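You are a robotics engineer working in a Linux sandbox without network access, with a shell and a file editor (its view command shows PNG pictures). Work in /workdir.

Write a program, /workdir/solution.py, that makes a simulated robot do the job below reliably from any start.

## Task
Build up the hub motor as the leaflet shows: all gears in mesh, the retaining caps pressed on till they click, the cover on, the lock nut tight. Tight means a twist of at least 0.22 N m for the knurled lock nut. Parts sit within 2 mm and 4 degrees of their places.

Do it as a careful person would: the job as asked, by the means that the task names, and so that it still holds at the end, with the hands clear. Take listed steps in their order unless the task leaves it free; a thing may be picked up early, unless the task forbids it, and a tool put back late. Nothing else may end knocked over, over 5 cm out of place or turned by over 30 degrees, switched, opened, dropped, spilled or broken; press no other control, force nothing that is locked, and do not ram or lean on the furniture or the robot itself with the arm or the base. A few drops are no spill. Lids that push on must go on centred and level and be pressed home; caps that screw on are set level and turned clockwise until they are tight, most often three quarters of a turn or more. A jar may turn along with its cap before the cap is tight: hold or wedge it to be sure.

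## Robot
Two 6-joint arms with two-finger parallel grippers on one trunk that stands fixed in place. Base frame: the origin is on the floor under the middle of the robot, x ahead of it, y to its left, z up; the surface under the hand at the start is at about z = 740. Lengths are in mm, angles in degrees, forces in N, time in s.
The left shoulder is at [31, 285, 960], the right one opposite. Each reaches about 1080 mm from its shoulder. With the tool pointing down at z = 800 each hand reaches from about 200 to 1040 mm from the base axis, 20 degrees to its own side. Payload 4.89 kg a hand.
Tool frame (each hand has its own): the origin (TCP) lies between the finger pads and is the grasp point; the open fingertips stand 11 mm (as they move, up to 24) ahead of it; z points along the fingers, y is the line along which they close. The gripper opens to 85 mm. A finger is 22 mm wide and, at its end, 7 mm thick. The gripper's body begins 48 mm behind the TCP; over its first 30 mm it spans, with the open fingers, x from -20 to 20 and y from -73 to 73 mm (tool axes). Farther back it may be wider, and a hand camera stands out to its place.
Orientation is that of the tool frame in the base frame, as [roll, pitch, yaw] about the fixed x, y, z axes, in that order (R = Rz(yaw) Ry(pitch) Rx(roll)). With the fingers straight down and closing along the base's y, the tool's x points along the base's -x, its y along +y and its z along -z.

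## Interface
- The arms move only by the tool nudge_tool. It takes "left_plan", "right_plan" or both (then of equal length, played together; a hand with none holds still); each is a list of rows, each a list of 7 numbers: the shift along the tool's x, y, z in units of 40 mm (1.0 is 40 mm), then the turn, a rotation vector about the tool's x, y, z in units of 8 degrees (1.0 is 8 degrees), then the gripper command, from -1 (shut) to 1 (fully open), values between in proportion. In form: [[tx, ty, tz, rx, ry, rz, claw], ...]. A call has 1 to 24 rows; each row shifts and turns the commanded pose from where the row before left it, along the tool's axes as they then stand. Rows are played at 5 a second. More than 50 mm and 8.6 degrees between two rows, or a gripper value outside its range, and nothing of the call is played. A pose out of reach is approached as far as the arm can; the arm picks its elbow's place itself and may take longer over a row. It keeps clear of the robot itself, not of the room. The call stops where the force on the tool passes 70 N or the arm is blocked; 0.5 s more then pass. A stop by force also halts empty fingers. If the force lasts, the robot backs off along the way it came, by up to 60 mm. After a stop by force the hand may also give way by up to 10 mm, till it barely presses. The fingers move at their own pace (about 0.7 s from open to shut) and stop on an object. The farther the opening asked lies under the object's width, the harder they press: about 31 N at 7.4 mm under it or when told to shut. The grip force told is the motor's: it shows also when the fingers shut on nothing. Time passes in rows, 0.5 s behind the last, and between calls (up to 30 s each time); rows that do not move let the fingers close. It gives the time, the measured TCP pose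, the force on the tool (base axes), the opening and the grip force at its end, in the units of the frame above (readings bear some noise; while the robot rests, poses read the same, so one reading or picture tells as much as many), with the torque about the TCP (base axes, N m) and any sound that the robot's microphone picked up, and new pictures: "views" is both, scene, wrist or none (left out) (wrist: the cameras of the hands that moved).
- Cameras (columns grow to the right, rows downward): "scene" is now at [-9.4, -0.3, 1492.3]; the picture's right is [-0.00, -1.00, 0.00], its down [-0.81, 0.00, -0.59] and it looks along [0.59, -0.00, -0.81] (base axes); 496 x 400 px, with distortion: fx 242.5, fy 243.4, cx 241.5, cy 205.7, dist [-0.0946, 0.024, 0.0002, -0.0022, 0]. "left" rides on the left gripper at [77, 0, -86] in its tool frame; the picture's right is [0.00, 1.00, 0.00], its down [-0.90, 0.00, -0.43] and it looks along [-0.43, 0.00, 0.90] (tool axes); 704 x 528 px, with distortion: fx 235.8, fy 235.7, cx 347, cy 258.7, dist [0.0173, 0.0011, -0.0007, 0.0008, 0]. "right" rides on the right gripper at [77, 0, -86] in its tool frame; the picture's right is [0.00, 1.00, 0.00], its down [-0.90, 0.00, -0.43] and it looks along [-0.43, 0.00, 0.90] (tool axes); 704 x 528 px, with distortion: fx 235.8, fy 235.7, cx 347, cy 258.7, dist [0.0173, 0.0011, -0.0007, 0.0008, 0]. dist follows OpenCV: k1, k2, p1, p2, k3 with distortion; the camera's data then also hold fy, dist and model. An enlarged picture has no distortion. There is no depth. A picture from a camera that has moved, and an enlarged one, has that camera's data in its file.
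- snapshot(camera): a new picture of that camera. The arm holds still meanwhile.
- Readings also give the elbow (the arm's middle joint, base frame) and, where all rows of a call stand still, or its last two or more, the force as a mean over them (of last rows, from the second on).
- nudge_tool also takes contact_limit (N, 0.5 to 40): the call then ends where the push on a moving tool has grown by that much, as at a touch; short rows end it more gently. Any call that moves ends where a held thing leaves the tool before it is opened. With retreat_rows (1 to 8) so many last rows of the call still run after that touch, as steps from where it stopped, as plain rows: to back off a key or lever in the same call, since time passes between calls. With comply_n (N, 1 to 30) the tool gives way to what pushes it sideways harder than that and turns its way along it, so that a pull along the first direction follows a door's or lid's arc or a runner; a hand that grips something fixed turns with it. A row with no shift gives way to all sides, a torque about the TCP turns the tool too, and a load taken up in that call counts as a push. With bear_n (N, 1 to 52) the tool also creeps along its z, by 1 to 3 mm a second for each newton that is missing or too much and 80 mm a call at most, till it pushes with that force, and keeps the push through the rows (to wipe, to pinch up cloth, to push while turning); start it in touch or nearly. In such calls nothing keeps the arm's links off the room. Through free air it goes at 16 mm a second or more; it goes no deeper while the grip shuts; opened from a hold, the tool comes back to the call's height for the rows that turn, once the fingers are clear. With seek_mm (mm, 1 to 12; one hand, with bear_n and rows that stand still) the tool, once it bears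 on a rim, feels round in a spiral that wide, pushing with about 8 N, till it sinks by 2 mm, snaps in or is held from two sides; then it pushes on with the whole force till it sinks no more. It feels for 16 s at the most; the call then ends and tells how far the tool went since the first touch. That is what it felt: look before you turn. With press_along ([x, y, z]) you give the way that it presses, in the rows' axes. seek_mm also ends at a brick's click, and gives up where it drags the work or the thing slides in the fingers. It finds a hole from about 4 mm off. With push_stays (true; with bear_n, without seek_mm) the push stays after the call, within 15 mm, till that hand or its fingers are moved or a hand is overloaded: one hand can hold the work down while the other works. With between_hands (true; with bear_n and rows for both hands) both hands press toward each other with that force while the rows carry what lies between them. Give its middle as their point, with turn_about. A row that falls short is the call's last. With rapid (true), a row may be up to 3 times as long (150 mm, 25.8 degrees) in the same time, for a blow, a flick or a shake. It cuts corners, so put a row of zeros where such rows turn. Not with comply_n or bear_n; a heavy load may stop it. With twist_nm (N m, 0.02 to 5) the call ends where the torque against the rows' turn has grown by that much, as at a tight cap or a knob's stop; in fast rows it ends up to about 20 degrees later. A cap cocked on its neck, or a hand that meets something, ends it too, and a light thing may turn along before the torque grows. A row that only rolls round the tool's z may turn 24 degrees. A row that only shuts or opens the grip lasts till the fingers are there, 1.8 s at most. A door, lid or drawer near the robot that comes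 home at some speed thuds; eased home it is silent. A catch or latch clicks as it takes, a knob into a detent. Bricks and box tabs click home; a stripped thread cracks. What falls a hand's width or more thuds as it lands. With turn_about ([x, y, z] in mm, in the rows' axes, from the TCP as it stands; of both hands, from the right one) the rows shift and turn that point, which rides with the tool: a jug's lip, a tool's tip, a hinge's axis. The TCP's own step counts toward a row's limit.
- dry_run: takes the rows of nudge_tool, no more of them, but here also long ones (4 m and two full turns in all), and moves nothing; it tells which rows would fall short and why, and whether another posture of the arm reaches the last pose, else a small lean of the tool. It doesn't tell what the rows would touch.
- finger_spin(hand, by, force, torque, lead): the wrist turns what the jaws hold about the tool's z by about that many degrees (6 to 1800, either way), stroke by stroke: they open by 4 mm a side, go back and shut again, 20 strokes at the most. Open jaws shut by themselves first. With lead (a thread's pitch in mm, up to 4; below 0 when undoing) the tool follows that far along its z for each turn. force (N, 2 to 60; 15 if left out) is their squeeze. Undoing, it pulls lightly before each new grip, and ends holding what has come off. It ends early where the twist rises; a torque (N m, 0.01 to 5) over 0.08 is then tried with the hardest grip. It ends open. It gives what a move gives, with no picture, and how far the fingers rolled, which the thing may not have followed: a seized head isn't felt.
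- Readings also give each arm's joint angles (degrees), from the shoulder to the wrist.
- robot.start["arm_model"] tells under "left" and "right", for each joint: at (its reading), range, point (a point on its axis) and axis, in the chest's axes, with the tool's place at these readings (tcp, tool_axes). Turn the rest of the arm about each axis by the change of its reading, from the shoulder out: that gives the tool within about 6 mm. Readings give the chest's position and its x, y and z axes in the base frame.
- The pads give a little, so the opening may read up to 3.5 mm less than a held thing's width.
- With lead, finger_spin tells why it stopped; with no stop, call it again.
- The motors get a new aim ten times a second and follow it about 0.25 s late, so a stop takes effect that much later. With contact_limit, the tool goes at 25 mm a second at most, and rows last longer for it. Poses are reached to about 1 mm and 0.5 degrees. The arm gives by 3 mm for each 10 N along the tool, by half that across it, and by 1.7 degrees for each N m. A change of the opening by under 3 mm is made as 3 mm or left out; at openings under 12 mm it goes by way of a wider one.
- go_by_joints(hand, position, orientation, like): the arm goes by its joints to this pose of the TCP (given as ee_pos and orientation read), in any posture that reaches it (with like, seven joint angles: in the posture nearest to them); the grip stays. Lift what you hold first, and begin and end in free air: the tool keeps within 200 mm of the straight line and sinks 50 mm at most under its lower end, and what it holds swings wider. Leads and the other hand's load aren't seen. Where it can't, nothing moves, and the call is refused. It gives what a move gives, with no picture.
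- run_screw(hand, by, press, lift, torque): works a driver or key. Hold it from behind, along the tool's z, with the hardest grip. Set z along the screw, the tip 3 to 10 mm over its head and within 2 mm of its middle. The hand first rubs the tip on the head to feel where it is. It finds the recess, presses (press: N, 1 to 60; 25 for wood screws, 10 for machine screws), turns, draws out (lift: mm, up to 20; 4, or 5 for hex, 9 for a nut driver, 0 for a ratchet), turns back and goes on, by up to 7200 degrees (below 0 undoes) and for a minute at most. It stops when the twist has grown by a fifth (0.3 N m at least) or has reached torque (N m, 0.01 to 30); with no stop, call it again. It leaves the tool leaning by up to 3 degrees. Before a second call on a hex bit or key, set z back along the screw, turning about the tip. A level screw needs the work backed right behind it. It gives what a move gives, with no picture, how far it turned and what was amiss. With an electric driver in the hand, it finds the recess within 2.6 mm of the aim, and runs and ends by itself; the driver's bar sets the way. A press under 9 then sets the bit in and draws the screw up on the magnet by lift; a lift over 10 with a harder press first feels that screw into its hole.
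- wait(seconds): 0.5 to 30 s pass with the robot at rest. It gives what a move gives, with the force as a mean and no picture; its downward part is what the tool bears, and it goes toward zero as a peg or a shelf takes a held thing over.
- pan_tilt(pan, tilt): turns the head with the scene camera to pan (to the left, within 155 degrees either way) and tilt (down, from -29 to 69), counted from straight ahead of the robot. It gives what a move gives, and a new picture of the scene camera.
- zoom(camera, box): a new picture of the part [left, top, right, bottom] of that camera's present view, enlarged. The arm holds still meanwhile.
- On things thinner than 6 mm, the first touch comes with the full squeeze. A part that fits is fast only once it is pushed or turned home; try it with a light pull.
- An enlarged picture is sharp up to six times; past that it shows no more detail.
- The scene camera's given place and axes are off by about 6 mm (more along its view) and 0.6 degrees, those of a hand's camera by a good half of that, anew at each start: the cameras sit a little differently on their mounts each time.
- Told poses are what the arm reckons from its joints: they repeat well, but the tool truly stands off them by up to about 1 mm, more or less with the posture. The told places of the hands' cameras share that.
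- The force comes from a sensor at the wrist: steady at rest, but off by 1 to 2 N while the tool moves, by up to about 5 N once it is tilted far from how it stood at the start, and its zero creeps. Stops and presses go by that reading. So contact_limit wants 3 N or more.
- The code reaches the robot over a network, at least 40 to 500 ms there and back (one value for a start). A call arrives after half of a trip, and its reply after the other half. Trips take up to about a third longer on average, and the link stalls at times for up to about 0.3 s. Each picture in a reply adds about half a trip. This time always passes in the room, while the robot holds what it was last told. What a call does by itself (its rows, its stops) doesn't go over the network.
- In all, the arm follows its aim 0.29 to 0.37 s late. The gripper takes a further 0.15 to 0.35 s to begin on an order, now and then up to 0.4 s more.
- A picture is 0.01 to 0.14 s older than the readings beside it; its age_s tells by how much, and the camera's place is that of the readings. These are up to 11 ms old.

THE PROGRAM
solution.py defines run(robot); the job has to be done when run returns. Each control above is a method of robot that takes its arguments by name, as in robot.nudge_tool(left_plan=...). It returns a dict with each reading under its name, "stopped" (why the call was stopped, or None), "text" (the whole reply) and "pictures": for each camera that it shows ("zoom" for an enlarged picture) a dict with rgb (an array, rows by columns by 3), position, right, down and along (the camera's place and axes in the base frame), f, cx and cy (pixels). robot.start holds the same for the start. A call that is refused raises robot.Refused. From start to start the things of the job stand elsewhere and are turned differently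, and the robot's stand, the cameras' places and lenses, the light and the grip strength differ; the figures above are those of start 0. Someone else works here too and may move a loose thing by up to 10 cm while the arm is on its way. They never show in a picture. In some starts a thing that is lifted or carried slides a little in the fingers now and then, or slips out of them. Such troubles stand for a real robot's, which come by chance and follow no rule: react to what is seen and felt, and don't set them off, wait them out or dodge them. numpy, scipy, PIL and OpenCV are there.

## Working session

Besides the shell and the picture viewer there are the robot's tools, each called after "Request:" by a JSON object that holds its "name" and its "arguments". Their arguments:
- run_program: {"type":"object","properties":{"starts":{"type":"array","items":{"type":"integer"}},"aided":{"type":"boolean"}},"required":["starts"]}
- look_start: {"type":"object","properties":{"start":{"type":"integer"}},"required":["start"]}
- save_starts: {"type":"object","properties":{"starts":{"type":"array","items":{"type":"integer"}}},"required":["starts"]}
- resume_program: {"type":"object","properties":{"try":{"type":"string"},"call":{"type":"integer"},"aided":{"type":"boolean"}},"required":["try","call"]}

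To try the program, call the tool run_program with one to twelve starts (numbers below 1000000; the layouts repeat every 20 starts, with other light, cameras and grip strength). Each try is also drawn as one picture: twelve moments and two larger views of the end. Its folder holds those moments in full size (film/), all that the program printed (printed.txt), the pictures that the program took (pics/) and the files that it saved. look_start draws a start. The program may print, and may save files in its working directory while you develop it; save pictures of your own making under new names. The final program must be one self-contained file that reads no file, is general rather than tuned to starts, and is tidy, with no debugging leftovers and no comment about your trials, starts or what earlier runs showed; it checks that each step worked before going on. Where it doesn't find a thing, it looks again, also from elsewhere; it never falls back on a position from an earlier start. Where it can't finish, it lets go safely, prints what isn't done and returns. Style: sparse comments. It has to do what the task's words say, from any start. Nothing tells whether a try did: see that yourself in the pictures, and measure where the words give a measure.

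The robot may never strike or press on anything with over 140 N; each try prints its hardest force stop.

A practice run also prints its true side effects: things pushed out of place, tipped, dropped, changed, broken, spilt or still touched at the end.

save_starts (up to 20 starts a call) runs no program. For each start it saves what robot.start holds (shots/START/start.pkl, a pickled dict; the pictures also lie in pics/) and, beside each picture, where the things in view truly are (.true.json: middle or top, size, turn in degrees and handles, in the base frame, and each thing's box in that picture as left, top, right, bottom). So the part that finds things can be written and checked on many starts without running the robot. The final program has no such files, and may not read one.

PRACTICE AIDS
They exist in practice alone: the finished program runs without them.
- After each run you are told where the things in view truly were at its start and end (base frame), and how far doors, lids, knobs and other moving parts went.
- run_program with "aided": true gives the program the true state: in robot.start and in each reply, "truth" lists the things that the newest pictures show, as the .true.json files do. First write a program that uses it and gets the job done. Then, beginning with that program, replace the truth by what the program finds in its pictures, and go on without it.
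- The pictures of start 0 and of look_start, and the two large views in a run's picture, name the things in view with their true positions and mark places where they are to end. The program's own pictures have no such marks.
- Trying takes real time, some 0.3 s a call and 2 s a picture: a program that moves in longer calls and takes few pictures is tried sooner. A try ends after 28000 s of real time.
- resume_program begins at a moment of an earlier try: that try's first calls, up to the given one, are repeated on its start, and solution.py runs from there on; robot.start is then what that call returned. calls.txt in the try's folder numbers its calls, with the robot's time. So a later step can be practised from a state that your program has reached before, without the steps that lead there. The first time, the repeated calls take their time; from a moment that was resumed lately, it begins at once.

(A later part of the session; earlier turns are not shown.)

```bash
cd /workdir; ls runs | tail -15; grep 'nut yaw' runs/027_*/log.txt | head -80; wc -l dev/*.py
```

```text
022_start107
023_start108
024_start108
025_start56
026_start107
027_start112
027_start113
027_start114
027_start115
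027_start116
027_start117
027_start118
027_start119
027_start41
027_start57
runs/027_start112/log.txt:#607 t1283 nut yaw [-175.0] 42.00
runs/027_start112/log.txt:#613 t1304 nut yaw [-176.0] 42.00
runs/027_start112/log.txt:#619 t1324 nut yaw [-177.0] 42.00
runs/027_start112/log.txt:#625 t1344 nut yaw [-178.0] 42.00
runs/027_start112/log.txt:#631 t1364 nut yaw [-179.0] 42.00
runs/027_start112/log.txt:#637 t1385 nut yaw [-179.0] 42.00
runs/027_start112/log.txt:#643 t1406 nut yaw [-180.0] 42.00
runs/027_start112/log.txt:#649 t1427 nut yaw [180.0] 42.00
runs/027_start112/log.txt:#655 t1447 nut yaw [179.0] 42.00
runs/027_start112/log.txt:#661 t1467 nut yaw [178.0] 42.00
runs/027_start112/log.txt:#667 t1488 nut yaw [178.0] 42.00
runs/027_start112/log.txt:#673 t1508 nut yaw [178.0] 42.00
runs/027_start112/log.txt:#678 t1524 nut yaw [177.0] 42.00
runs/027_start113/log.txt:#629 t1190 nut yaw [72.0] 42.00
runs/027_start113/log.txt:#635 t1213 nut yaw [71.0] 42.00
runs/027_start113/log.txt:#641 t1235 nut yaw [70.0] 42.00
runs/027_start113/log.txt:#647 t1256 nut yaw [70.0] 42.00
runs/027_start113/log.txt:#653 t1277 nut yaw [69.0] 42.00
runs/027_start113/log.txt:#659 t1299 nut yaw [69.0] 42.00
runs/027_start113/log.txt:#665 t1319 nut yaw [68.0] 42.00
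runs/027_start113/log.txt:#671 t1344 nut yaw [68.0] 42.00
runs/027_start113/log.txt:#677 t1365 nut yaw [67.0] 42.00
runs/027_start113/log.txt:#683 t1387 nut yaw [67.0] 42.00
runs/027_start113/log.txt:#689 t1409 nut yaw [66.0] 42.00
runs/027_start113/log.txt:#695 t1430 nut yaw [66.0] 42.00
runs/027_start113/log.txt:#700 t1448 nut yaw [66.0] 42.00
runs/027_start114/log.txt:#620 t1203 nut yaw [-42.0] 41.80
runs/027_start114/log.txt:#626 t1224 nut yaw [-54.0] 41.80
runs/027_start114/log.txt:#632 t1245 nut yaw [-55.0] 42.50
runs/027_start114/log.txt:#638 t1267 nut yaw [-56.0] 42.50
runs/027_start114/log.txt:#644 t1288 nut yaw [-57.0] 42.50
runs/027_start114/log.txt:#650 t1311 nut yaw [-59.0] 42.50
runs/027_start114/log.txt:#656 t1331 nut yaw [-60.0] 42.50
runs/027_start114/log.txt:#662 t1352 nut yaw [-60.0] 42.50
runs/027_start114/log.txt:#668 t1374 nut yaw [-61.0] 42.50
runs/027_start114/log.txt:#674 t1394 nut yaw [-62.0] 42.50
runs/027_start114/log.txt:#680 t1417 nut yaw [-63.0] 42.80
runs/027_start114/log.txt:#686 t1438 nut yaw [-63.0] 42.50
runs/027_start114/log.txt:#691 t1456 nut yaw [-64.0] 42.80
runs/027_start115/log.txt:#595 t1140 nut yaw [123.0] 42.00
runs/027_start115/log.txt:#601 t1160 nut yaw [122.0] 42.00
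runs/027_start115/log.txt:#607 t1179 nut yaw [121.0] 42.00
runs/027_start115/log.txt:#613 t1199 nut yaw [120.0] 42.00
runs/027_start115/log.txt:#619 t1218 nut yaw [119.0] 42.00
runs/027_start115/log.txt:#625 t1239 nut yaw [118.0] 42.00
runs/027_start115/log.txt:#631 t1258 nut yaw [118.0] 42.00
runs/027_start115/log.txt:#637 t1278 nut yaw [117.0] 42.00
runs/027_start115/log.txt:#643 t1298 nut yaw [116.0] 42.00
runs/027_start115/log.txt:#649 t1318 nut yaw [116.0] 42.00
runs/027_start115/log.txt:#655 t1337 nut yaw [115.0] 42.00
runs/027_start115/log.txt:#661 t1356 nut yaw [115.0] 42.00
runs/027_start115/log.txt:#666 t1372 nut yaw [115.0] 42.00
runs/027_start116/log.txt:#629 t1225 nut yaw [27.0] 41.60
runs/027_start116/log.txt:#635 t1244 nut yaw [26.0] 42.10
runs/027_start116/log.txt:#641 t1264 nut yaw [25.0] 42.10
runs/027_start116/log.txt:#647 t1283 nut yaw [24.0] 42.10
runs/027_start116/log.txt:#653 t1304 nut yaw [23.0] 42.10
runs/027_start116/log.txt:#659 t1322 nut yaw [22.0] 42.10
runs/027_start116/log.txt:#665 t1342 nut yaw [22.0] 42.10
runs/027_start116/log.txt:#671 t1362 nut yaw [21.0] 42.10
runs/027_start116/log.txt:#677 t1381 nut yaw [20.0] 42.10
runs/027_start116/log.txt:#683 t1401 nut yaw [20.0] 42.10
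runs/027_start116/log.txt:#689 t1420 nut yaw [19.0] 42.10
runs/027_start116/log.txt:#695 t1440 nut yaw [19.0] 42.10
runs/027_start116/log.txt:#700 t1456 nut yaw [19.0] 42.10
runs/027_start117/log.txt:#573 t1202 nut yaw [144.0] 41.60
runs/027_start117/log.txt:#579 t1225 nut yaw [143.0] 41.60
runs/027_start117/log.txt:#585 t1248 nut yaw [141.0] 41.60
runs/027_start117/log.txt:#591 t1272 nut yaw [140.0] 41.90
runs/027_start117/log.txt:#597 t1294 nut yaw [139.0] 41.90
runs/027_start117/log.txt:#603 t1318 nut yaw [138.0] 41.60
runs/027_start117/log.txt:#609 t1341 nut yaw [137.0] 41.60
runs/027_start117/log.txt:#615 t1364 nut yaw [136.0] 41.60
runs/027_start117/log.txt:#621 t1388 nut yaw [135.0] 41.60
runs/027_start117/log.txt:#627 t1411 nut yaw [134.0] 41.60
runs/027_start117/log.txt:#633 t1436 nut yaw [134.0] 41.60
runs/027_start117/log.txt:#639 t1460 nut yaw [133.0] 41.60
runs/027_start117/log.txt:#644 t1480 nut yaw [132.0] 41.60
runs/027_start118/log.txt:#592 t1335 nut yaw [0.0] 41.60
runs/027_start118/log.txt:#598 t1360 nut yaw [-6.0] 41.60
    89 dev/a2_stray.py
   340 dev/a_vision.py
   206 dev/b_motion.py
    55 dev/base0.py
   582 dev/c_task.py
   276 dev/c_task_old.py
    93 dev/fit0.py
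    10 dev/mk.py
    32 dev/t1.py
    25 dev/t2.py
    27 dev/t3.py
    52 dev/t4.py
    29 dev/t5.py
    22 dev/v0.py
    36 dev/v1.py
    56 dev/x_drops.py
    36 dev/x_faults.py
    34 dev/x_nut.py
    27 dev/x_nut_base.py
    72 dev/z_debug.py
  2099 total
```

```bash
cd /workdir; cat build.py; cat dev/a_vision.py
```

```text
import sys,re
final='final' in sys.argv
s=''.join(open(f'dev/{n}.py').read() for n in ['a_vision','a2_stray','b_motion','c_task']+([] if final else ['z_debug']))
if final: s=''.join(l for l in s.splitlines(True) if not l.rstrip().endswith('#D'))
open('solution.py','w').write(s); compile(s,'solution.py','exec'); print(len(s.splitlines()),'lines')
"""Builds up the hub motor: ring gear, sun gear, bearings, planets, caps, cover and lock nut."""
from collections import Counter, namedtuple
from contextlib import suppress
from itertools import product

import cv2
import numpy as np
from scipy import ndimage
from scipy.optimize import least_squares
from scipy.spatial.transform import Rotation

UP = np.array([0.0, 0.0, 1.0])
TABLE_Z = 740.0

# The hub, in mm; heights count from its plate.
PLATE_OVER_TABLE = 62.0
PLATE_R, LIP_H = 56.7, 1.5
PIN_CIRCLE, PIN_H, AXLE_H = 31.5, 20.0, 56.0

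# A round edge of a part: radius, depth under the top, the tone that steps there and the sign of that
# step going outward, the way from the top face to it (0: not by the face), and the half of it that
# shows (1 far, -1 near, 0 all).
Edge = namedtuple('Edge', 'r depth tone sign way side')
Teeth = namedtuple('Teeth', 'n face root mid way')
# `width` and `depth` tell how the jaws take it, `slack` how open its height and tilt are in a fit, `seat` is
# the height of its place, `entry` how far over that it meets the hub and `release` where it is let go.
Part = namedtuple('Part', 'name height r width depth slack seat entry release edges teeth')
RING = Part('ring gear', 12, 56, 9, 9, 3, 0, 2, 0,
            (Edge(55.9, 0.6, 'pale', -1, 0, 1), Edge(55.55, 0, 'pale', -1, 0, -1)), Teeth(66, 53.3, 51.4, 50.3, -1))
SUN = Part('sun gear', 18, 15, 29.5, 12, 0, 0, 56, 7,
           (Edge(6.96, 0, 'lum', 1, -1, 0),), Teeth(18, 9.5, 11.54, 12.7, 1))
BEARING = Part('ball bearing', 13, 11, 22, 10, 0, 0, 20, 7,
               (Edge(6.03, 0, 'red', 1, 0, 0), Edge(9.07, 0, 'red', -1, 0, 0)), None)
PLANET = Part('planet gear', 14, 19.5, 38.7, 8, 0, 0, 20, 7.5,
              (Edge(12.0, 0, 'lum', 1, -1, 0),), Teeth(24, 14.2, 16.05, 17.1, 1))
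CAP = Part('retaining cap', 9, 13, 26, 7, 0, 14.2, 6, 2.2,
           (Edge(12.61, 0.6, 'lum', 1, 0, 1), Edge(12.77, 8.9, 'lum', 1, 0, -1)), None)
COVER = Part('side cover', 41, 63, 35, 13, 0, 2.8, 26, 0,
             (Edge(17.47, 0, 'lum', -1, 0, 0), Edge(62.4, 16.1, 'pale', -1, 0, 0)), None)
NUT = Part('lock nut', 12, 15, 30, 9, 0, 43.8, 12.5, 7.4,
           (Edge(7.13, 0, 'lum', 1, -1, 0), Edge(13.93, 0, 'pale', -1, 1, 0)), None)
ODDMENT = Part('unknown thing', 20, 14, 0, 0, 0, 0, 0, 0, (), None)

Pose = namedtuple('Pose', 'top axis phase support')
Sighting = namedtuple('Sighting', 'part xy score')


def rays(degrees):
    a = np.radians(degrees)
    return np.stack([np.cos(a), np.sin(a), 0 * a], -1)


def circle(n):
    return rays(np.arange(n) * 360 / n)


def wrap(a, period=360.0):
    return (a + period / 2) % period - period / 2


def tilt_of(axis):
    return np.degrees(np.arccos(min(1.0, abs(axis[2]))))


def tone(rgb, name):
    r, g, b = np.moveaxis(np.log(rgb + 10), -1, 0)
    return {'lum': (r + g + b) / 3, 'pale': b - r, 'red': r - g}[name]


class View:
    """A picture with its camera; `fix` is the camera's shift and turn on its mount."""

    def __init__(self, picture, fix=np.zeros(6)):
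        self.image = cv2.GaussianBlur(picture['rgb'].astype('f4'), (0, 0), 0.8)
        self.told_pos = np.array(picture['position'], float)
        self.told_axes = np.array([picture[k] for k in ('right', 'down', 'along')], float).T
        self.f = np.array([picture['f'], picture.get('fy') or picture['f']])
        self.c = np.array([picture['cx'], picture['cy']])
        self.dist = picture.get('dist')
        self.correct(fix)

    def correct(self, fix):
        self.pos = self.told_pos + self.told_axes @ fix[:3]
        self.axes = self.told_axes @ Rotation.from_rotvec(fix[3:], degrees=True).as_matrix()

    def slopes(self, points):
        q = (points - self.pos) @ self.axes
        return q[..., :2] / np.maximum(q[..., 2:], 1e-3)

    def project(self, points):
        s = self.slopes(points)
        if self.dist is not None:
            r2 = np.minimum((s ** 2).sum(-1, keepdims=True), 4)
            s = s * (1 + r2 * (self.dist[0] + r2 * self.dist[1]))
        return s * self.f + self.c

    def sample(self, points):
        uv = self.project(points).astype('f4')
        return cv2.remap(self.image, uv[..., 0], uv[..., 1], cv2.INTER_LINEAR, borderValue=(np.nan,) * 3)

    def radii(self, pixels, centre, axis=UP):
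        """How far from `centre` these pixels lie in the plane through it."""
        d = np.c_[(pixels - self.c) / self.f, np.ones(len(pixels))] @ self.axes.T
        hits = self.pos + d * (((centre - self.pos) @ axis) / (d @ axis))[:, None]
        return np.linalg.norm(hits - centre, axis=1)


def grid(centre, half, res):
    gx, gy = (np.arange(-int(h / res), int(h / res) + 1) * res for h in np.broadcast_to(half, 2))
    return centre + np.stack(np.broadcast_arrays(gx[:, None], gy[None, :], 0.0), -1)


def around(plane, r, n=12):
    """The map as it is r cells away, in each of n directions."""
    return np.stack([np.roll(plane, tuple(-np.round(r * u[:2]).astype(int)), (0, 1)) for u in circle(n)])


def spot_hub(view):
    """The bright plate within its dark lip: rough middle and score."""
    points = grid(np.array([600.0, 0.0, TABLE_Z + PLATE_OVER_TABLE]), (330, 450), 3.0)
    lum = tone(view.sample(points), 'lum')
    step = np.nan_to_num(around(lum, 17, 24) - around(lum, 20.7, 24))
    score = np.sort(step, 0)[2:12].mean(0)
    return points[np.unravel_index(score.argmax(), score.shape)], score.max()


def colours(view, points, hub):
    """Maps of how the colour differs from the bare table's, and where the table can be seen."""
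    level = np.log(view.sample(points) + 6)
    sx, sy = np.moveaxis(view.slopes(points), -1, 0)
    seen = framed = np.isfinite(level[..., 0]) & ((sy < 0.12) | (abs(sx) < 0.24) & (sy < 0.6))
    for r, h in ((78, -50), (78, -25), (78, -10), (66, 2), (66, 30), (20, 45), (18, 68)):
        k = (view.pos[2] - points[0, 0, 2]) / (view.pos[2] - hub[2] - h)
        seen = seen & (np.linalg.norm(points[..., :2] - view.pos[:2] - k * (hub - view.pos)[:2], axis=-1) > k * r)
    rg, gb = level[..., 0] - level[..., 1], level[..., 1] - level[..., 2]
    wood = seen & (rg + gb >= np.percentile((rg + gb)[seen], 30))
    lum, rg, gb = (np.where(seen, m - np.median(m[wood]), 0) for m in (level[..., 1], rg, gb))
    return dict(lum=lum, pale=-(rg + gb) / 0.42, red=(rg - np.maximum(gb, 0)) / 0.35, gold=(gb - rg / 2) / 0.5,
                other=np.hypot(rg, gb) / 0.3, seen=seen, framed=framed)


def apart(a, b):
    """Whether two sightings can be two things."""
    distance = np.linalg.norm(a.xy - b.xy)
    if ODDMENT in (a.part, b.part):
        return distance > a.part.r + b.part.r
    return distance > 20 or (a.part is RING) != (b.part is RING)


def spot_parts(view, centre, half, hub):
    """Loose parts on the table, a test for places in clear view, and points on the leaflet's foot."""
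    res = 1.25
    points = grid(np.r_[centre[:2], hub[2] - PLATE_OVER_TABLE + 13], half, res)
    low, high = colours(view, points, hub), colours(view, points + 14 * UP, hub)

    def at(name, r, maps=low):
        return around(maps[name], r / res)

    def all_round(*rings):
        return np.partition(np.minimum(np.min(rings, 0), 1), 4, axis=0)[:4].mean(0)

    def some(ring):
        return np.clip(ring, 0, 1).mean(0)

    def clutter(r, maps=low):
        return np.clip(np.sort(at('other', r, maps), 0)[8] - 0.25, 0, 1)

    darker = np.clip((np.median(at('lum', 22), 0) - at('lum', 5).max(0)) / 0.5, 0, 1)
    bored = np.clip((at('lum', 14) - at('lum', 8.5)).mean(0) / 0.2, 0, 1)
    scores = {
        RING: all_round(at('pale', 53.5)) - clutter(63) - clutter(35),
        SUN: (all_round(at('gold', 9.5)) + some(at('gold', 4)) + some(at('gold', 13))) / 2.4
        - some(at('gold', 22)) - clutter(26),
        BEARING: all_round(at('red', 7.6)) - clutter(20) - np.clip(low['red'] - 0.5, 0, 1),
        PLANET: all_round(at('pale', 14.5) / 0.55) * bored - clutter(29),
        CAP: all_round(at('pale', 9), at('pale', 4)) * darker - clutter(22) - 0.3 * some(at('pale', 16)),
        COVER: all_round(at('pale', 30, high), at('pale', 59, high)) - 0.5 * some(at('pale', 67, high))
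        - 0.5 * clutter(76, high),
        NUT: all_round(at('pale', 9.5), at('pale', 12)) - clutter(19)
        - np.clip(at('pale', 2.5).mean(0) - 0.4, 0, 1),
        ODDMENT: 0.4 * some(np.r_[at('other', 2), at('other', 5)] / 0.5) - 0.5 * clutter(26),
    }
    peaks = []
    for part, score in scores.items():
        score = cv2.GaussianBlur(score.astype('f4'), (0, 0), 0.8)
        for at_peak in zip(*np.nonzero((score == ndimage.maximum_filter(score, 25)) & (score > 0.35))):
            peaks.append(Sighting(part, points[at_peak][:2], float(score[at_peak])))
    found = []
    for s in sorted(peaks, key=lambda s: -s.score):
        if all(apart(s, t) for t in found):
            found.append(s)

    to_frame, to_hub = (ndimage.distance_transform_edt(np.pad(low[k], 1))[1:-1, 1:-1] * res for k in ('framed', 'seen'))

    def in_view(s):
        i, j = np.round((s.xy - points[0, 0, :2]) / res).astype(int)
        inside = 0 <= i < to_hub.shape[0] and 0 <= j < to_hub.shape[1]
        return inside and to_frame[i, j] > s.part.r + 8 and to_hub[i, j] > s.part.r - 3

    paper = (low['pale'] > 0.3) & (low['lum'] > -0.4) & (points[..., 0] > hub[0] + 130)
    paper = cv2.morphologyEx(paper.astype('u1'), cv2.MORPH_CLOSE, np.ones((3, 3)))
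    paper = cv2.morphologyEx(paper, cv2.MORPH_OPEN, np.ones((3, 45)), borderValue=0)
    first = paper.argmax(0)
    foot = [points[i, j] for j, i in enumerate(first) if i > 3 and low['seen'][i - 3, j]]
    foot = [view.pos + (p - view.pos) * (1 + 13 / (view.pos[2] - p[2])) for p in foot[::4]]
    return found, in_view, foot


def arc(view, centre, side, n):
    u = circle(n)
    away = (centre - view.pos)[:2]
    return u[side * (u[:, :2] @ away) >= 0.15 * abs(side) * np.linalg.norm(away)]


def locate(view, edges, top, reach):
    """The best match of round edges within `reach` of `top`, at its height."""
    res = 0.5 if edges[0].r > 30 else 0.25
    m = int(reach / res)
    score = 0
    for e in edges:
        plane = tone(view.sample(grid(top - e.depth * UP, reach + e.r + 2, res)), e.tone)
        gx, gy = (np.nan_to_num(g) / 0.02 for g in np.gradient(cv2.GaussianBlur(plane, (0, 0), 1.0)))
        for u in arc(view, top, e.side, 72):
            i, j = len(plane) // 2 - m + np.round(u[:2] * e.r / res).astype(int)
            x, y = (g[i:i + 2 * m + 1, j:j + 2 * m + 1] for g in (gx, gy))
            score = score + np.tanh(e.sign * (x * u[0] + y * u[1])) - 0.5 * np.tanh(abs(x * u[1] - y * u[0]))
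    i, j = np.unravel_index(score.argmax(), score.shape)
    return top + [(i - m) * res, (j - m) * res, 0]


def edge_pixels(view, edge, top, frame, spokes, reach):
    """Where the edge crosses each spoke: the first step away from the top face, or the strongest."""
    u = spokes @ frame.T
    step = (edge.way or 1) * (0.12 if edge.r > 30 else 0.06)
    m = int(reach / abs(step)) + 3
    r = edge.r + np.arange(-m, m + 1) * step
    centre = top - edge.depth * frame[:, 2]
    across = np.cross(frame[:, 2], u)[:, None]
    rgb = np.mean([view.sample(centre + k * across + u[:, None] * r[:, None]) for k in np.linspace(-.35, .35, 5)], 0)
    level = np.log(rgb + 10) if edge.way else tone(rgb, edge.tone)
    slope = np.nan_to_num((level[:, 4:] - level[:, :-4]) / (4 * step))
    slope = np.sqrt((slope ** 2).mean(2)) if edge.way else edge.sign * slope
    before, mid, after = slope[:, :-2], slope[:, 1:-1], slope[:, 2:]
    least = np.maximum(0.15 if edge.way else 0.08, 0.15 * slope.max(1, keepdims=True))
    peak = (mid >= before) & (mid > after) & (mid > least)
    k = (peak if edge.way else peak * mid).argmax(1)
    before, mid, after = (a[np.arange(len(k)), k] for a in (before, mid, after))
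    r = r[k + 3] + step * np.clip((before - after) / (2 * np.minimum(before - 2 * mid + after, -1e-6)), -1, 1)
    return view.project(centre + u * r[:, None])[peak.any(1)]


def tooth_phase(view, teeth, top, frame):
    """The bearing of one tooth, in degrees."""
    angles = np.arange(teeth.n * 12) * 30 / teeth.n
    u = (rays(angles) @ frame.T)[:, None]
    mid, face = (np.log(view.sample(top + u * (r + np.linspace(-0.4, 0.4, 5))[:, None]).mean(1) + 10)
                 for r in (teeth.mid, teeth.face))
    alike = np.nan_to_num(np.exp(-((mid - face) ** 2).sum(1) / 0.03))
    return np.degrees(np.angle((alike * np.exp(1j * teeth.n * np.radians(angles))).sum())) / teeth.n


def refine(view, part, top, axis, slack):
    """Fits the part's edges; `slack` tells how far its height (mm) and tilt (degrees) are open."""
    def frame(x):
        return Rotation.from_rotvec([x[3], x[4], 0], degrees=True).as_matrix()

    def misfit(x):
        normal = frame(x)[:, 2]
        errors = [(view.radii(pixels, x[:3] - e.depth * normal, normal) - e.r) / (1 + e.r / 50) for e, pixels in found]
        return np.concatenate(errors + [0.1 * (x - guess)[2:] / max(slack, 1)])

    guess = np.r_[top, Rotation.align_vectors([axis], [UP])[0].as_rotvec(degrees=True)[:2]]
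    x, phase, teeth = guess, 0.0, part.teeth
    for window in (1.3, 0.9, 0.6, 0.5):
        marks = [(e, arc(view, x[:3], e.side, 96)) for e in part.edges]
        if teeth and window < 1:
            phase = tooth_phase(view, teeth, x[:3], frame(x))
            gaps = rays(phase + (np.arange(teeth.n) + 0.5) * 360 / teeth.n).repeat(48 // teeth.n + 1, 0)
            marks.append((Edge(teeth.root, 0, 'lum', 0, teeth.way, 0), gaps))
        found = [(e, edge_pixels(view, e, x[:3], frame(x), spokes, window * (1 + e.r / 50))) for e, spokes in marks]
        free = 5 if slack and window < 1 else 2
        fit = least_squares(lambda y: misfit(np.r_[y, x[free:]]), x[:free], loss='cauchy', f_scale=window / 6, max_nfev=20)
        x = np.r_[fit.x, x[free:]]
    support = np.exp(-(fit.fun[:-3] / 0.2) ** 2).sum() / sum(len(spokes) for _, spokes in marks)
    return Pose(x[:3], frame(x)[:, 2], phase, support)


def measure(view, part, top, reach, slack=0):
    """The pose of an upright part whose top is within `reach` of `top`."""
    top = locate(view, part.edges, top, reach)
    away = (top - view.pos) * [1, 1, 0]
    away /= np.linalg.norm(away)
    return max((refine(view, part, top + k * away, UP, slack) for k in (0, 1, -1)), key=lambda pose: pose.support)


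def shows(view, part, top):
    """Whether the part is seen upright with its top at this point."""
    pose = refine(view, part, top, UP, 0)
    log('inspect', part.name, pose.top - top, pose.support)  #D
    return pose.support > (0.25 if part is RING else 0.4) and np.linalg.norm(pose.top - top) < 2


def upside_down(view, top):
    """Whether the cap here shows its hole."""
    hole, face = (tone(view.sample(top + r * circle(24)[None]), 'lum') for r in (2.5, 8))
    return np.median(face) - np.percentile(hole, 25) > 0.3


def calibrate(views, hub):
    """The camera's place on its mount, the hub's middle and the misfit, from views of the plate's edge."""
    def misfit(x):
        centre, errors = np.r_[x[6:], hub[2]], []
        for view, pixels in zip(views, outlines):
            view.correct(x[:6])
            errors.append(np.maximum(view.radii(pixels, centre), view.radii(pixels, centre + LIP_H * UP)) - PLATE_R)
        return np.concatenate(errors)

    edge = Edge(PLATE_R, 0, 'lum', -1, 0, 0)
    x = np.r_[np.zeros(6), hub[:2]]
    for reach, window in ((20, 8), (8, 4), (4, 2)):
        outlines = [edge_pixels(v, edge, locate(v, [edge], hub, reach), np.eye(3), circle(120), window) for v in views]
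        x = least_squares(misfit, x, loss='soft_l1', f_scale=0.2).x
        hub, error = np.r_[x[6:], hub[2]], np.median(abs(misfit(x)))
    return x[:6], hub, error


def pin_angle(views, hub):
    """The bearing of a pin: where the outlines of all three match best."""
    angles = np.arange(-60, 60, 0.1)
    score = 0
    for view in views:
        for turn in (0, 120, 240):
            feet = hub + PIN_CIRCLE * rays(angles + turn)
            side = np.cross(feet - view.pos, UP)
            side /= np.linalg.norm(side, axis=1, keepdims=True)
            axis = feet[:, None] + np.linspace(2, PIN_H - 2, 9)[:, None] * UP
            for way in (1, -1):
                inner, outer = (tone(view.sample(axis + way * r * side[:, None]), 'lum') for r in (3.5, 4.5))
                score = score + np.tanh(np.nan_to_num(outer - inner) / 0.3).sum(1)
    return angles[ndimage.gaussian_filter1d(score, 4, mode='wrap').argmax()]
```

```bash
cd /workdir; cat dev/a2_stray.py dev/b_motion.py
```

```text
# What a part at any tilt is told by: the grain that is blurred away, the least score that counts, its side (radius,
# depths of both rims under the top) and the circles on its faces (radius, depth, the way that face looks).
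Outline = namedtuple('Outline', 'grain least side circles')
OUTLINES = {
    RING: Outline(1.2, 0.52, (56, 0, 12), [(51.5, 0, 1), (51.5, 12, -1)]),
    SUN: Outline(1.3, 0.55, (13.8, 0, 18), [(7, 0, 1), (7, 18, -1)]),
    BEARING: Outline(0.3, 0.46, (11, 0, 13), [(6, 0, 1), (9, 0, 1), (6, 13, -1), (9, 13, -1)]),
    PLANET: Outline(1.5, 0.55, (18, 0, 14), [(12, 0, 1), (12, 14, -1)]),
    CAP: Outline(0.3, 0.5, (12.8, 0, 9), []),
    COVER: Outline(0.3, 0.38, (62.5, 16, 41), [(17.5, 0, 1), (7, 0, 1)]),
    NUT: Outline(1.0, 0.45, (14.6, 0, 12), [(7.1, 0, 1), (7.1, 12, -1)]),
}


def unit(v):
    return v / np.maximum(np.linalg.norm(v, axis=-1, keepdims=True), 1e-9)


def half_height(part, axes):
    """How far a part with its axis this way reaches under its middle."""
    return part.r * np.linalg.norm(axes[..., :2], axis=-1) + part.height / 2 * abs(axes[..., 2])


def edge_field(view, centre, blur, grain):
    """Per pixel, the way across the edge there, as a vector of twice its angle."""
    mm = view.f[0] / np.linalg.norm(centre - view.pos)
    grain = mm * max(grain, blur / 3)
    gy, gx = np.gradient(cv2.GaussianBlur(np.log(view.image + 10), (0, 0), grain) * grain / 0.03, axis=(0, 1))
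    field = np.stack([(gx * gx - gy * gy).mean(2), (2 * gx * gy).mean(2)], -1)
    field /= 1 + np.linalg.norm(field, axis=-1, keepdims=True)
    return cv2.GaussianBlur(field.astype('f4'), (0, 0), blur * mm)


def outline_match(view, field, part, middles, axes, n):
    """For each pose, how much of the part's outline lies along edges, and how much of it shows."""
    (radius, first, last), circles = OUTLINES[part].side, OUTLINES[part].circles
    tops, axes = ((v @ view.axes).astype('f4') for v in (middles + axes * part.height / 2 - view.pos, axes))
    side = unit(np.cross(axes, tops))
    near = np.cross(axes, side)
    facing = -(axes * unit(tops)).sum(1, keepdims=True)
    c, s = rays((np.arange(n) + 0.5) * 360 / n).T[:2, None, :, None].astype('f4')
    out, along = c * near[:, None] + s * side[:, None], c * side[:, None] - s * near[:, None]
    pieces = [((tops - depth * axes)[:, None] + r * out, along,
               np.maximum(np.clip(5 * way * facing, 0, 1), (r == radius) & (c[..., 0] > 0)))
              for r, depth, way in [(radius, first, 1), (radius, last, -1)] + circles]
    pieces += [((tops - depth * axes + way * radius * side)[:, None], axes[:, None],
                np.sqrt(abs(1 - facing ** 2)) * (last - first) * n / 19 / radius)
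               for depth in np.linspace(first, last, 5)[1:-1].tolist() for way in (1, -1)]
    points, tangents, weights = (np.concatenate(column, 1) for column in zip(*pieces))
    slopes = points[..., :2] / points[..., 2:]
    tx, ty = np.moveaxis(tangents[..., :2] - slopes * tangents[..., 2:], -1, 0)
    found = cv2.remap(field, (slopes * view.f + view.c).astype('f4'), None, cv2.INTER_LINEAR)
    length = np.hypot(tx, ty) + 1e-6
    agree = (found[..., 0] * (ty * ty - tx * tx) - found[..., 1] * 2 * tx * ty) / length
    return np.array([(agree * weights).sum(1), (length * weights).sum(1)])


def find_pose(views, part, xy, hub, taken):
    """The middle and axis of a part that lies near `xy` in any way, but not at a `taken` place, and their score."""
    def narrow(middles, axes, stages):
        for blur, keep, n in stages:
            off, lift = np.linalg.norm((middles - hub)[:, :2], axis=1), middles[:, 2] - half_height(part, axes) - table
            possible = (lift > -4) & np.where(off < 66, middles[:, 2] > hub[2], (off > 70) & (lift < 45))
            for place in taken:
                beside = np.linalg.norm((middles - place)[:, :2], axis=1) > part.r
                possible &= beside | (middles[:, 2] - place[2] > part.height - 2)
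            middles, axes = middles[possible], axes[possible]
            fields = [edge_field(view, np.r_[xy, table + 30], blur * size, OUTLINES[part].grain) for view in views]
            scores = np.concatenate([
                np.divide(*sum(outline_match(view, field, part, middles[i:i + 4000], axes[i:i + 4000], n)
                               for view, field in zip(views, fields))) for i in range(0, len(axes), 4000)])
            best = np.argsort(-scores)[:keep].repeat(10)
            noise = rng.normal(size=(2, len(best), 3)) * blur * size * rng.uniform(0, 1.6, (len(best), 1))
            noise[:, ::10] = 0
            middles, axes = middles[best] + noise[0], unit(axes[best] + noise[1] / part.r)
        return middles[0], axes[0], scores.max()

    rng = np.random.default_rng(0)
    table, size, count = hub[2] - PLATE_OVER_TABLE, 1 + part.r / 16, 600000
    stages = [(1, 4000, 12), (1, 2000, 12), (0.6, 1000, 16), (0.4, 400, 24)] + [(0.25, 150, 24)] * 4
    places, axes = xy + rng.uniform(-70, 70, (count, 2)), unit(rng.normal(size=(count, 3)))
    axes[:, 2] = abs(axes[:, 2])
    anyhow = narrow(np.c_[places, table + half_height(part, axes) + rng.uniform(-3, 95, count)], axes, stages)
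    places, axes = places[::4], unit(axes[::4] * [1, 1, 0])
    ground = np.where(np.linalg.norm(places - hub[:2], axis=1) < 66, hub[2], table)
    on_rim = narrow(np.c_[places, ground + part.r], axes, stages[2:])
    return max(anyhow, on_rim, key=lambda found: found[2])


class Trouble(Exception):
    """A step that cannot be done."""


class Lost(Exception):
    """The held part has left the fingers."""


def down(yaw):
    """Fingers down; at yaw 0 the camera is on the robot's side."""
    return Rotation.from_euler('z', yaw, degrees=True).as_matrix() @ np.diag([-1.0, 1.0, -1.0])


def pitched(degrees):
    """A lean of the tool that raises its camera."""
    return Rotation.from_euler('y', degrees, degrees=True).as_matrix()


def tips(opening):
    """How far the fingertips stand ahead of the TCP."""
    return np.interp(opening, [0, 15, 30, 45, 60, 85], [23.8, 24.1, 23.4, 21.5, 18.9, 10.7])


class Arm:
    def __init__(self, robot, side):
        self.robot, self.side, self.sign = robot, side, 1 if side == 'left' else -1
        self.claw, self.fix, self.hub, self.table = 1.0, np.zeros(6), None, None
        self.held_width, self.heard = 0, ''
        self.read(robot.start)
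        self.camera = View(robot.start['pictures'][side])
        self.first_pos, self.first_rot = self.pos, self.rot

    def set_pose(self, pos, rot):
        self.pos, self.rot = pos, rot
        self.yaw = self.turn_near(np.degrees(np.arctan2(-rot[0, 1], rot[1, 1])), pos)

    def read(self, reply):
        self.set_pose(np.array(reply[self.side + '_ee_pos'], float),
                      Rotation.from_euler('xyz', reply[self.side + '_orientation'], degrees=True).as_matrix())
        self.opening = reply[self.side + '_opening']
        self.torque = reply[self.side + '_wrist_torque']  #D
        self.force = np.array(reply[self.side + '_ft_force'], float)  #D
        self.heard += str(reply.get('heard') or '')
        self.reply = reply  #D
        if self.opening < self.held_width - 4:
            self.held_width = 0
            raise Lost
        return reply

    def distance(self, point):
        return np.hypot(point[0] - 60, point[1] - 420 * self.sign)

    def neutral(self, point):
        """The yaw at which the wrist is in the middle of its range over this point."""
        bearing = np.arctan2(point[1] - 420 * self.sign, point[0] - 60)
        return np.degrees(bearing + self.sign * np.arcsin(min(1, 133 / self.distance(point))))

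    def turn_near(self, yaw, point, period=360):
        return self.neutral(point) + wrap(yaw - self.neutral(point), period)

    def play(self, rows, **options):
        """True if all rows ran."""
        for i in range(0, len(rows), 24):
            if self.read(self.robot.nudge_tool(**{self.side + '_plan': rows[i:i + 24]}, **options))['stopped']:
                if 'as was asked' not in self.reply['stopped']: log('STOP', self.side, self.reply['stopped'], self.pos, self.force)  #D
                return False
        return True

    def still(self, n):
        return [[0.0] * 6 + [self.claw]] * n

    def move(self, pos, yaw=None, lean=np.eye(3), step=40, settle=0, **options):
        """A straight move; `lean` tilts the tool from upright, and with no yaw it keeps its orientation."""
        shift = np.round(pos - self.pos)
        spin, tilt = 0.0, np.zeros(3)
        if yaw is not None:
            spin = np.round(2 * (yaw - self.yaw)) / 2
            tilt = Rotation.from_matrix(self.rot.T @ down(self.yaw) @ lean).as_rotvec(degrees=True)
            tilt = tilt * (abs(tilt) > 0.4)
        n = int(max(1, np.ceil(np.linalg.norm(shift) / step), np.ceil((abs(spin) + np.linalg.norm(tilt)) / 8)))
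        rows, rot = [], self.rot
        for k in np.arange(1, n + 1) / n:
            after = (Rotation.from_euler('z', k * spin, degrees=True).as_matrix() @ self.rot
                     @ Rotation.from_rotvec(k * tilt, degrees=True).as_matrix())
            turn = Rotation.from_matrix(rot.T @ after).as_rotvec(degrees=True)
            rows.append(np.r_[rot.T @ shift / n / 40, turn / 8, self.claw].tolist())
            rot = after
        return self.play(rows + self.still(settle), **options)

    def rise(self, z, **options):
        return self.pos[2] > z - 1 or self.move(np.r_[self.pos[:2], z], **options)

    def grip(self, opening):
        self.held_width = 0
        self.claw = float(np.clip(opening / 42.5 - 1, -1, 1))
        self.play(self.still(3))

    def wring(self, limit):
        """One slow clockwise stroke with the hardest grip; True if the twist has reached the limit."""
        opening = self.opening
        self.grip(0)
        reached = not self.play([[0, 0, 0, 0, 0, 0.25, self.claw]] * 48, twist_nm=limit)
        self.grip(opening)
        return reached

    def zoom(self, box):
        view = View(self.robot.zoom(camera=self.side, box=[int(v) for v in box])['pictures']['zoom'], self.fix)
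        turn = view.told_axes @ self.camera.told_axes.T
        self.set_pose(view.told_pos + turn @ (self.first_pos - self.camera.told_pos), turn @ self.first_rot)
        return view

    def look(self, point, half):
        """An enlarged view of what lies within `half` of a point."""
        camera = self.camera
        camera.correct(self.fix)
        point = self.first_pos + self.first_rot @ self.rot.T @ (point - self.pos)
        height, width = camera.image.shape[:2]
        size = np.clip(half * camera.f[0] / ((point - camera.pos) @ camera.axes[:, 2]), 44, height / 2)
        size = size * np.r_[width / height, 1]
        middle = np.clip(camera.project(point), size, [width, height] - size)
        return self.zoom(np.r_[middle - size, middle + size])


class Hold:
    """A part in the fingers: its top and axis in the tool's frame, and a tooth's bearing from the hand's yaw."""

    def __init__(self, arm, part, top):
        self.arm, self.part, self.origin = arm, part, top
        view = arm.look(top, part.r + 16)
        record('grasp', arm, part, top)  #D
        pose = measure(view, part, top, 8, part.slack)
        free = refine(view, part, pose.top, UP, 5)
        self.bias, self.support = arm.rot.T @ (free.top - pose.top), pose.support
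        self.note(pose.top, UP, pose.phase)
        log('grasp', part.name, arm.opening, self.offset, 'sup', pose.support, 'bias', self.bias)  #D

    def note(self, top, axis, phase):
        rot = self.arm.rot
        self.offset, self.phase = rot.T @ (top - self.arm.pos), phase - self.arm.yaw
        self.axis = rot.T @ axis if tilt_of(rot.T @ axis) > 3 else -UP

    @property
    def top(self):
        return self.arm.pos + self.arm.rot @ self.offset

    def check(self):
        """Looks whether the part has slid in the fingers; True if it is still held well enough to go on."""
        arm, part = self.arm, self.part
        view = arm.look(self.top, part.r + 16)
        record('hold', arm, part, self.top)  #D
        top, axis = self.top, arm.rot @ self.axis
        pose = refine(view, part, top, axis, part.slack)
        log('hold', part.name, arm.opening, arm.rot.T @ (pose.top - top), 'sup', pose.support / self.support,  #D
            wrap(pose.phase - arm.yaw - self.phase, 360 / part.teeth.n) if part.teeth else '')  #D
        if pose.support > 0.6 * self.support and np.linalg.norm((pose.top - top)[:2]) < 0.5 + part.slack / 4:
            self.phase = pose.phase - arm.yaw
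            return True
        pose = max((measure(view, part, top - k * UP, 10, 5) for k in (0, 3, 6)), key=lambda p: p.support)
        log('SLID', part.name, arm.rot.T @ (pose.top - top) - self.bias, np.degrees(arm.rot.T @ pose.axis)[:2], pose.support / self.support)  #D
        if pose.support < 0.7 * self.support:
            arm.play(arm.still(1))
            return False
        self.note(pose.top - arm.rot @ self.bias, pose.axis, pose.phase)
        return tilt_of(self.axis) < 12 and abs(self.offset[0]) < 8 and self.offset[2] < tips(part.width) - 2.5

    def bring(self, top, yaw, **options):
        """Moves the part's top to this point, with the part upright."""
        lean = Rotation.align_vectors([-UP], [self.axis])[0].as_matrix()
        return self.arm.move(top - down(yaw) @ lean @ self.offset, yaw, lean, **options)

    def aim(self, top, yaw):
        for _ in range(3):
            self.bring(top, yaw, settle=2)
            if np.abs(self.top - top)[:2].max() < 0.6:
                break

    def lower(self, z, force):
        """Lowers the part's top to this height or till it touches; returns how much is missing."""
        if self.top[2] > z + 0.5:
            self.arm.move(self.arm.pos + (z - self.top[2]) * UP, step=1.5, settle=2, contact_limit=force)
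        return self.top[2] - z

    def sink(self, z):
        """Lowers the part to this height, feeling for the way in where it catches."""
        arm = self.arm
        rests = self.part in (RING, COVER, NUT)
        for attempt, force in enumerate((7, 12, 10, 10)):
            if attempt > 1 and self.part is PLANET:
                self.jiggle(4 * attempt - 4)
            elif attempt == 2:
                arm.play(arm.still(5), bear_n=8, seek_mm=4)
            if self.lower(z - 1.5 * rests, force) < 1.3 + 2 * rests or 'snap' in arm.heard:
                if self.part is BEARING:
                    arm.rise(arm.pos[2] + z - self.top[2], contact_limit=15)
                return True
            log('CAUGHT', self.part.name, attempt, self.top[2] - z, arm.force)  #D
        return False

    def jiggle(self, degrees):
        """Turns a gear to and fro and round a small circle under a light push."""
        k = np.arange(17) / 16
        path = np.c_[rays(720 * k)[:, :2] * np.sin(np.pi * k)[:, None] / 40, np.minimum(k * 16, 1) / 20,
                     0 * k, 0 * k, np.sin(2 * np.pi * k) * degrees / 8]
        self.arm.play([step + [self.arm.claw] for step in np.diff(path, axis=0).tolist()])
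```

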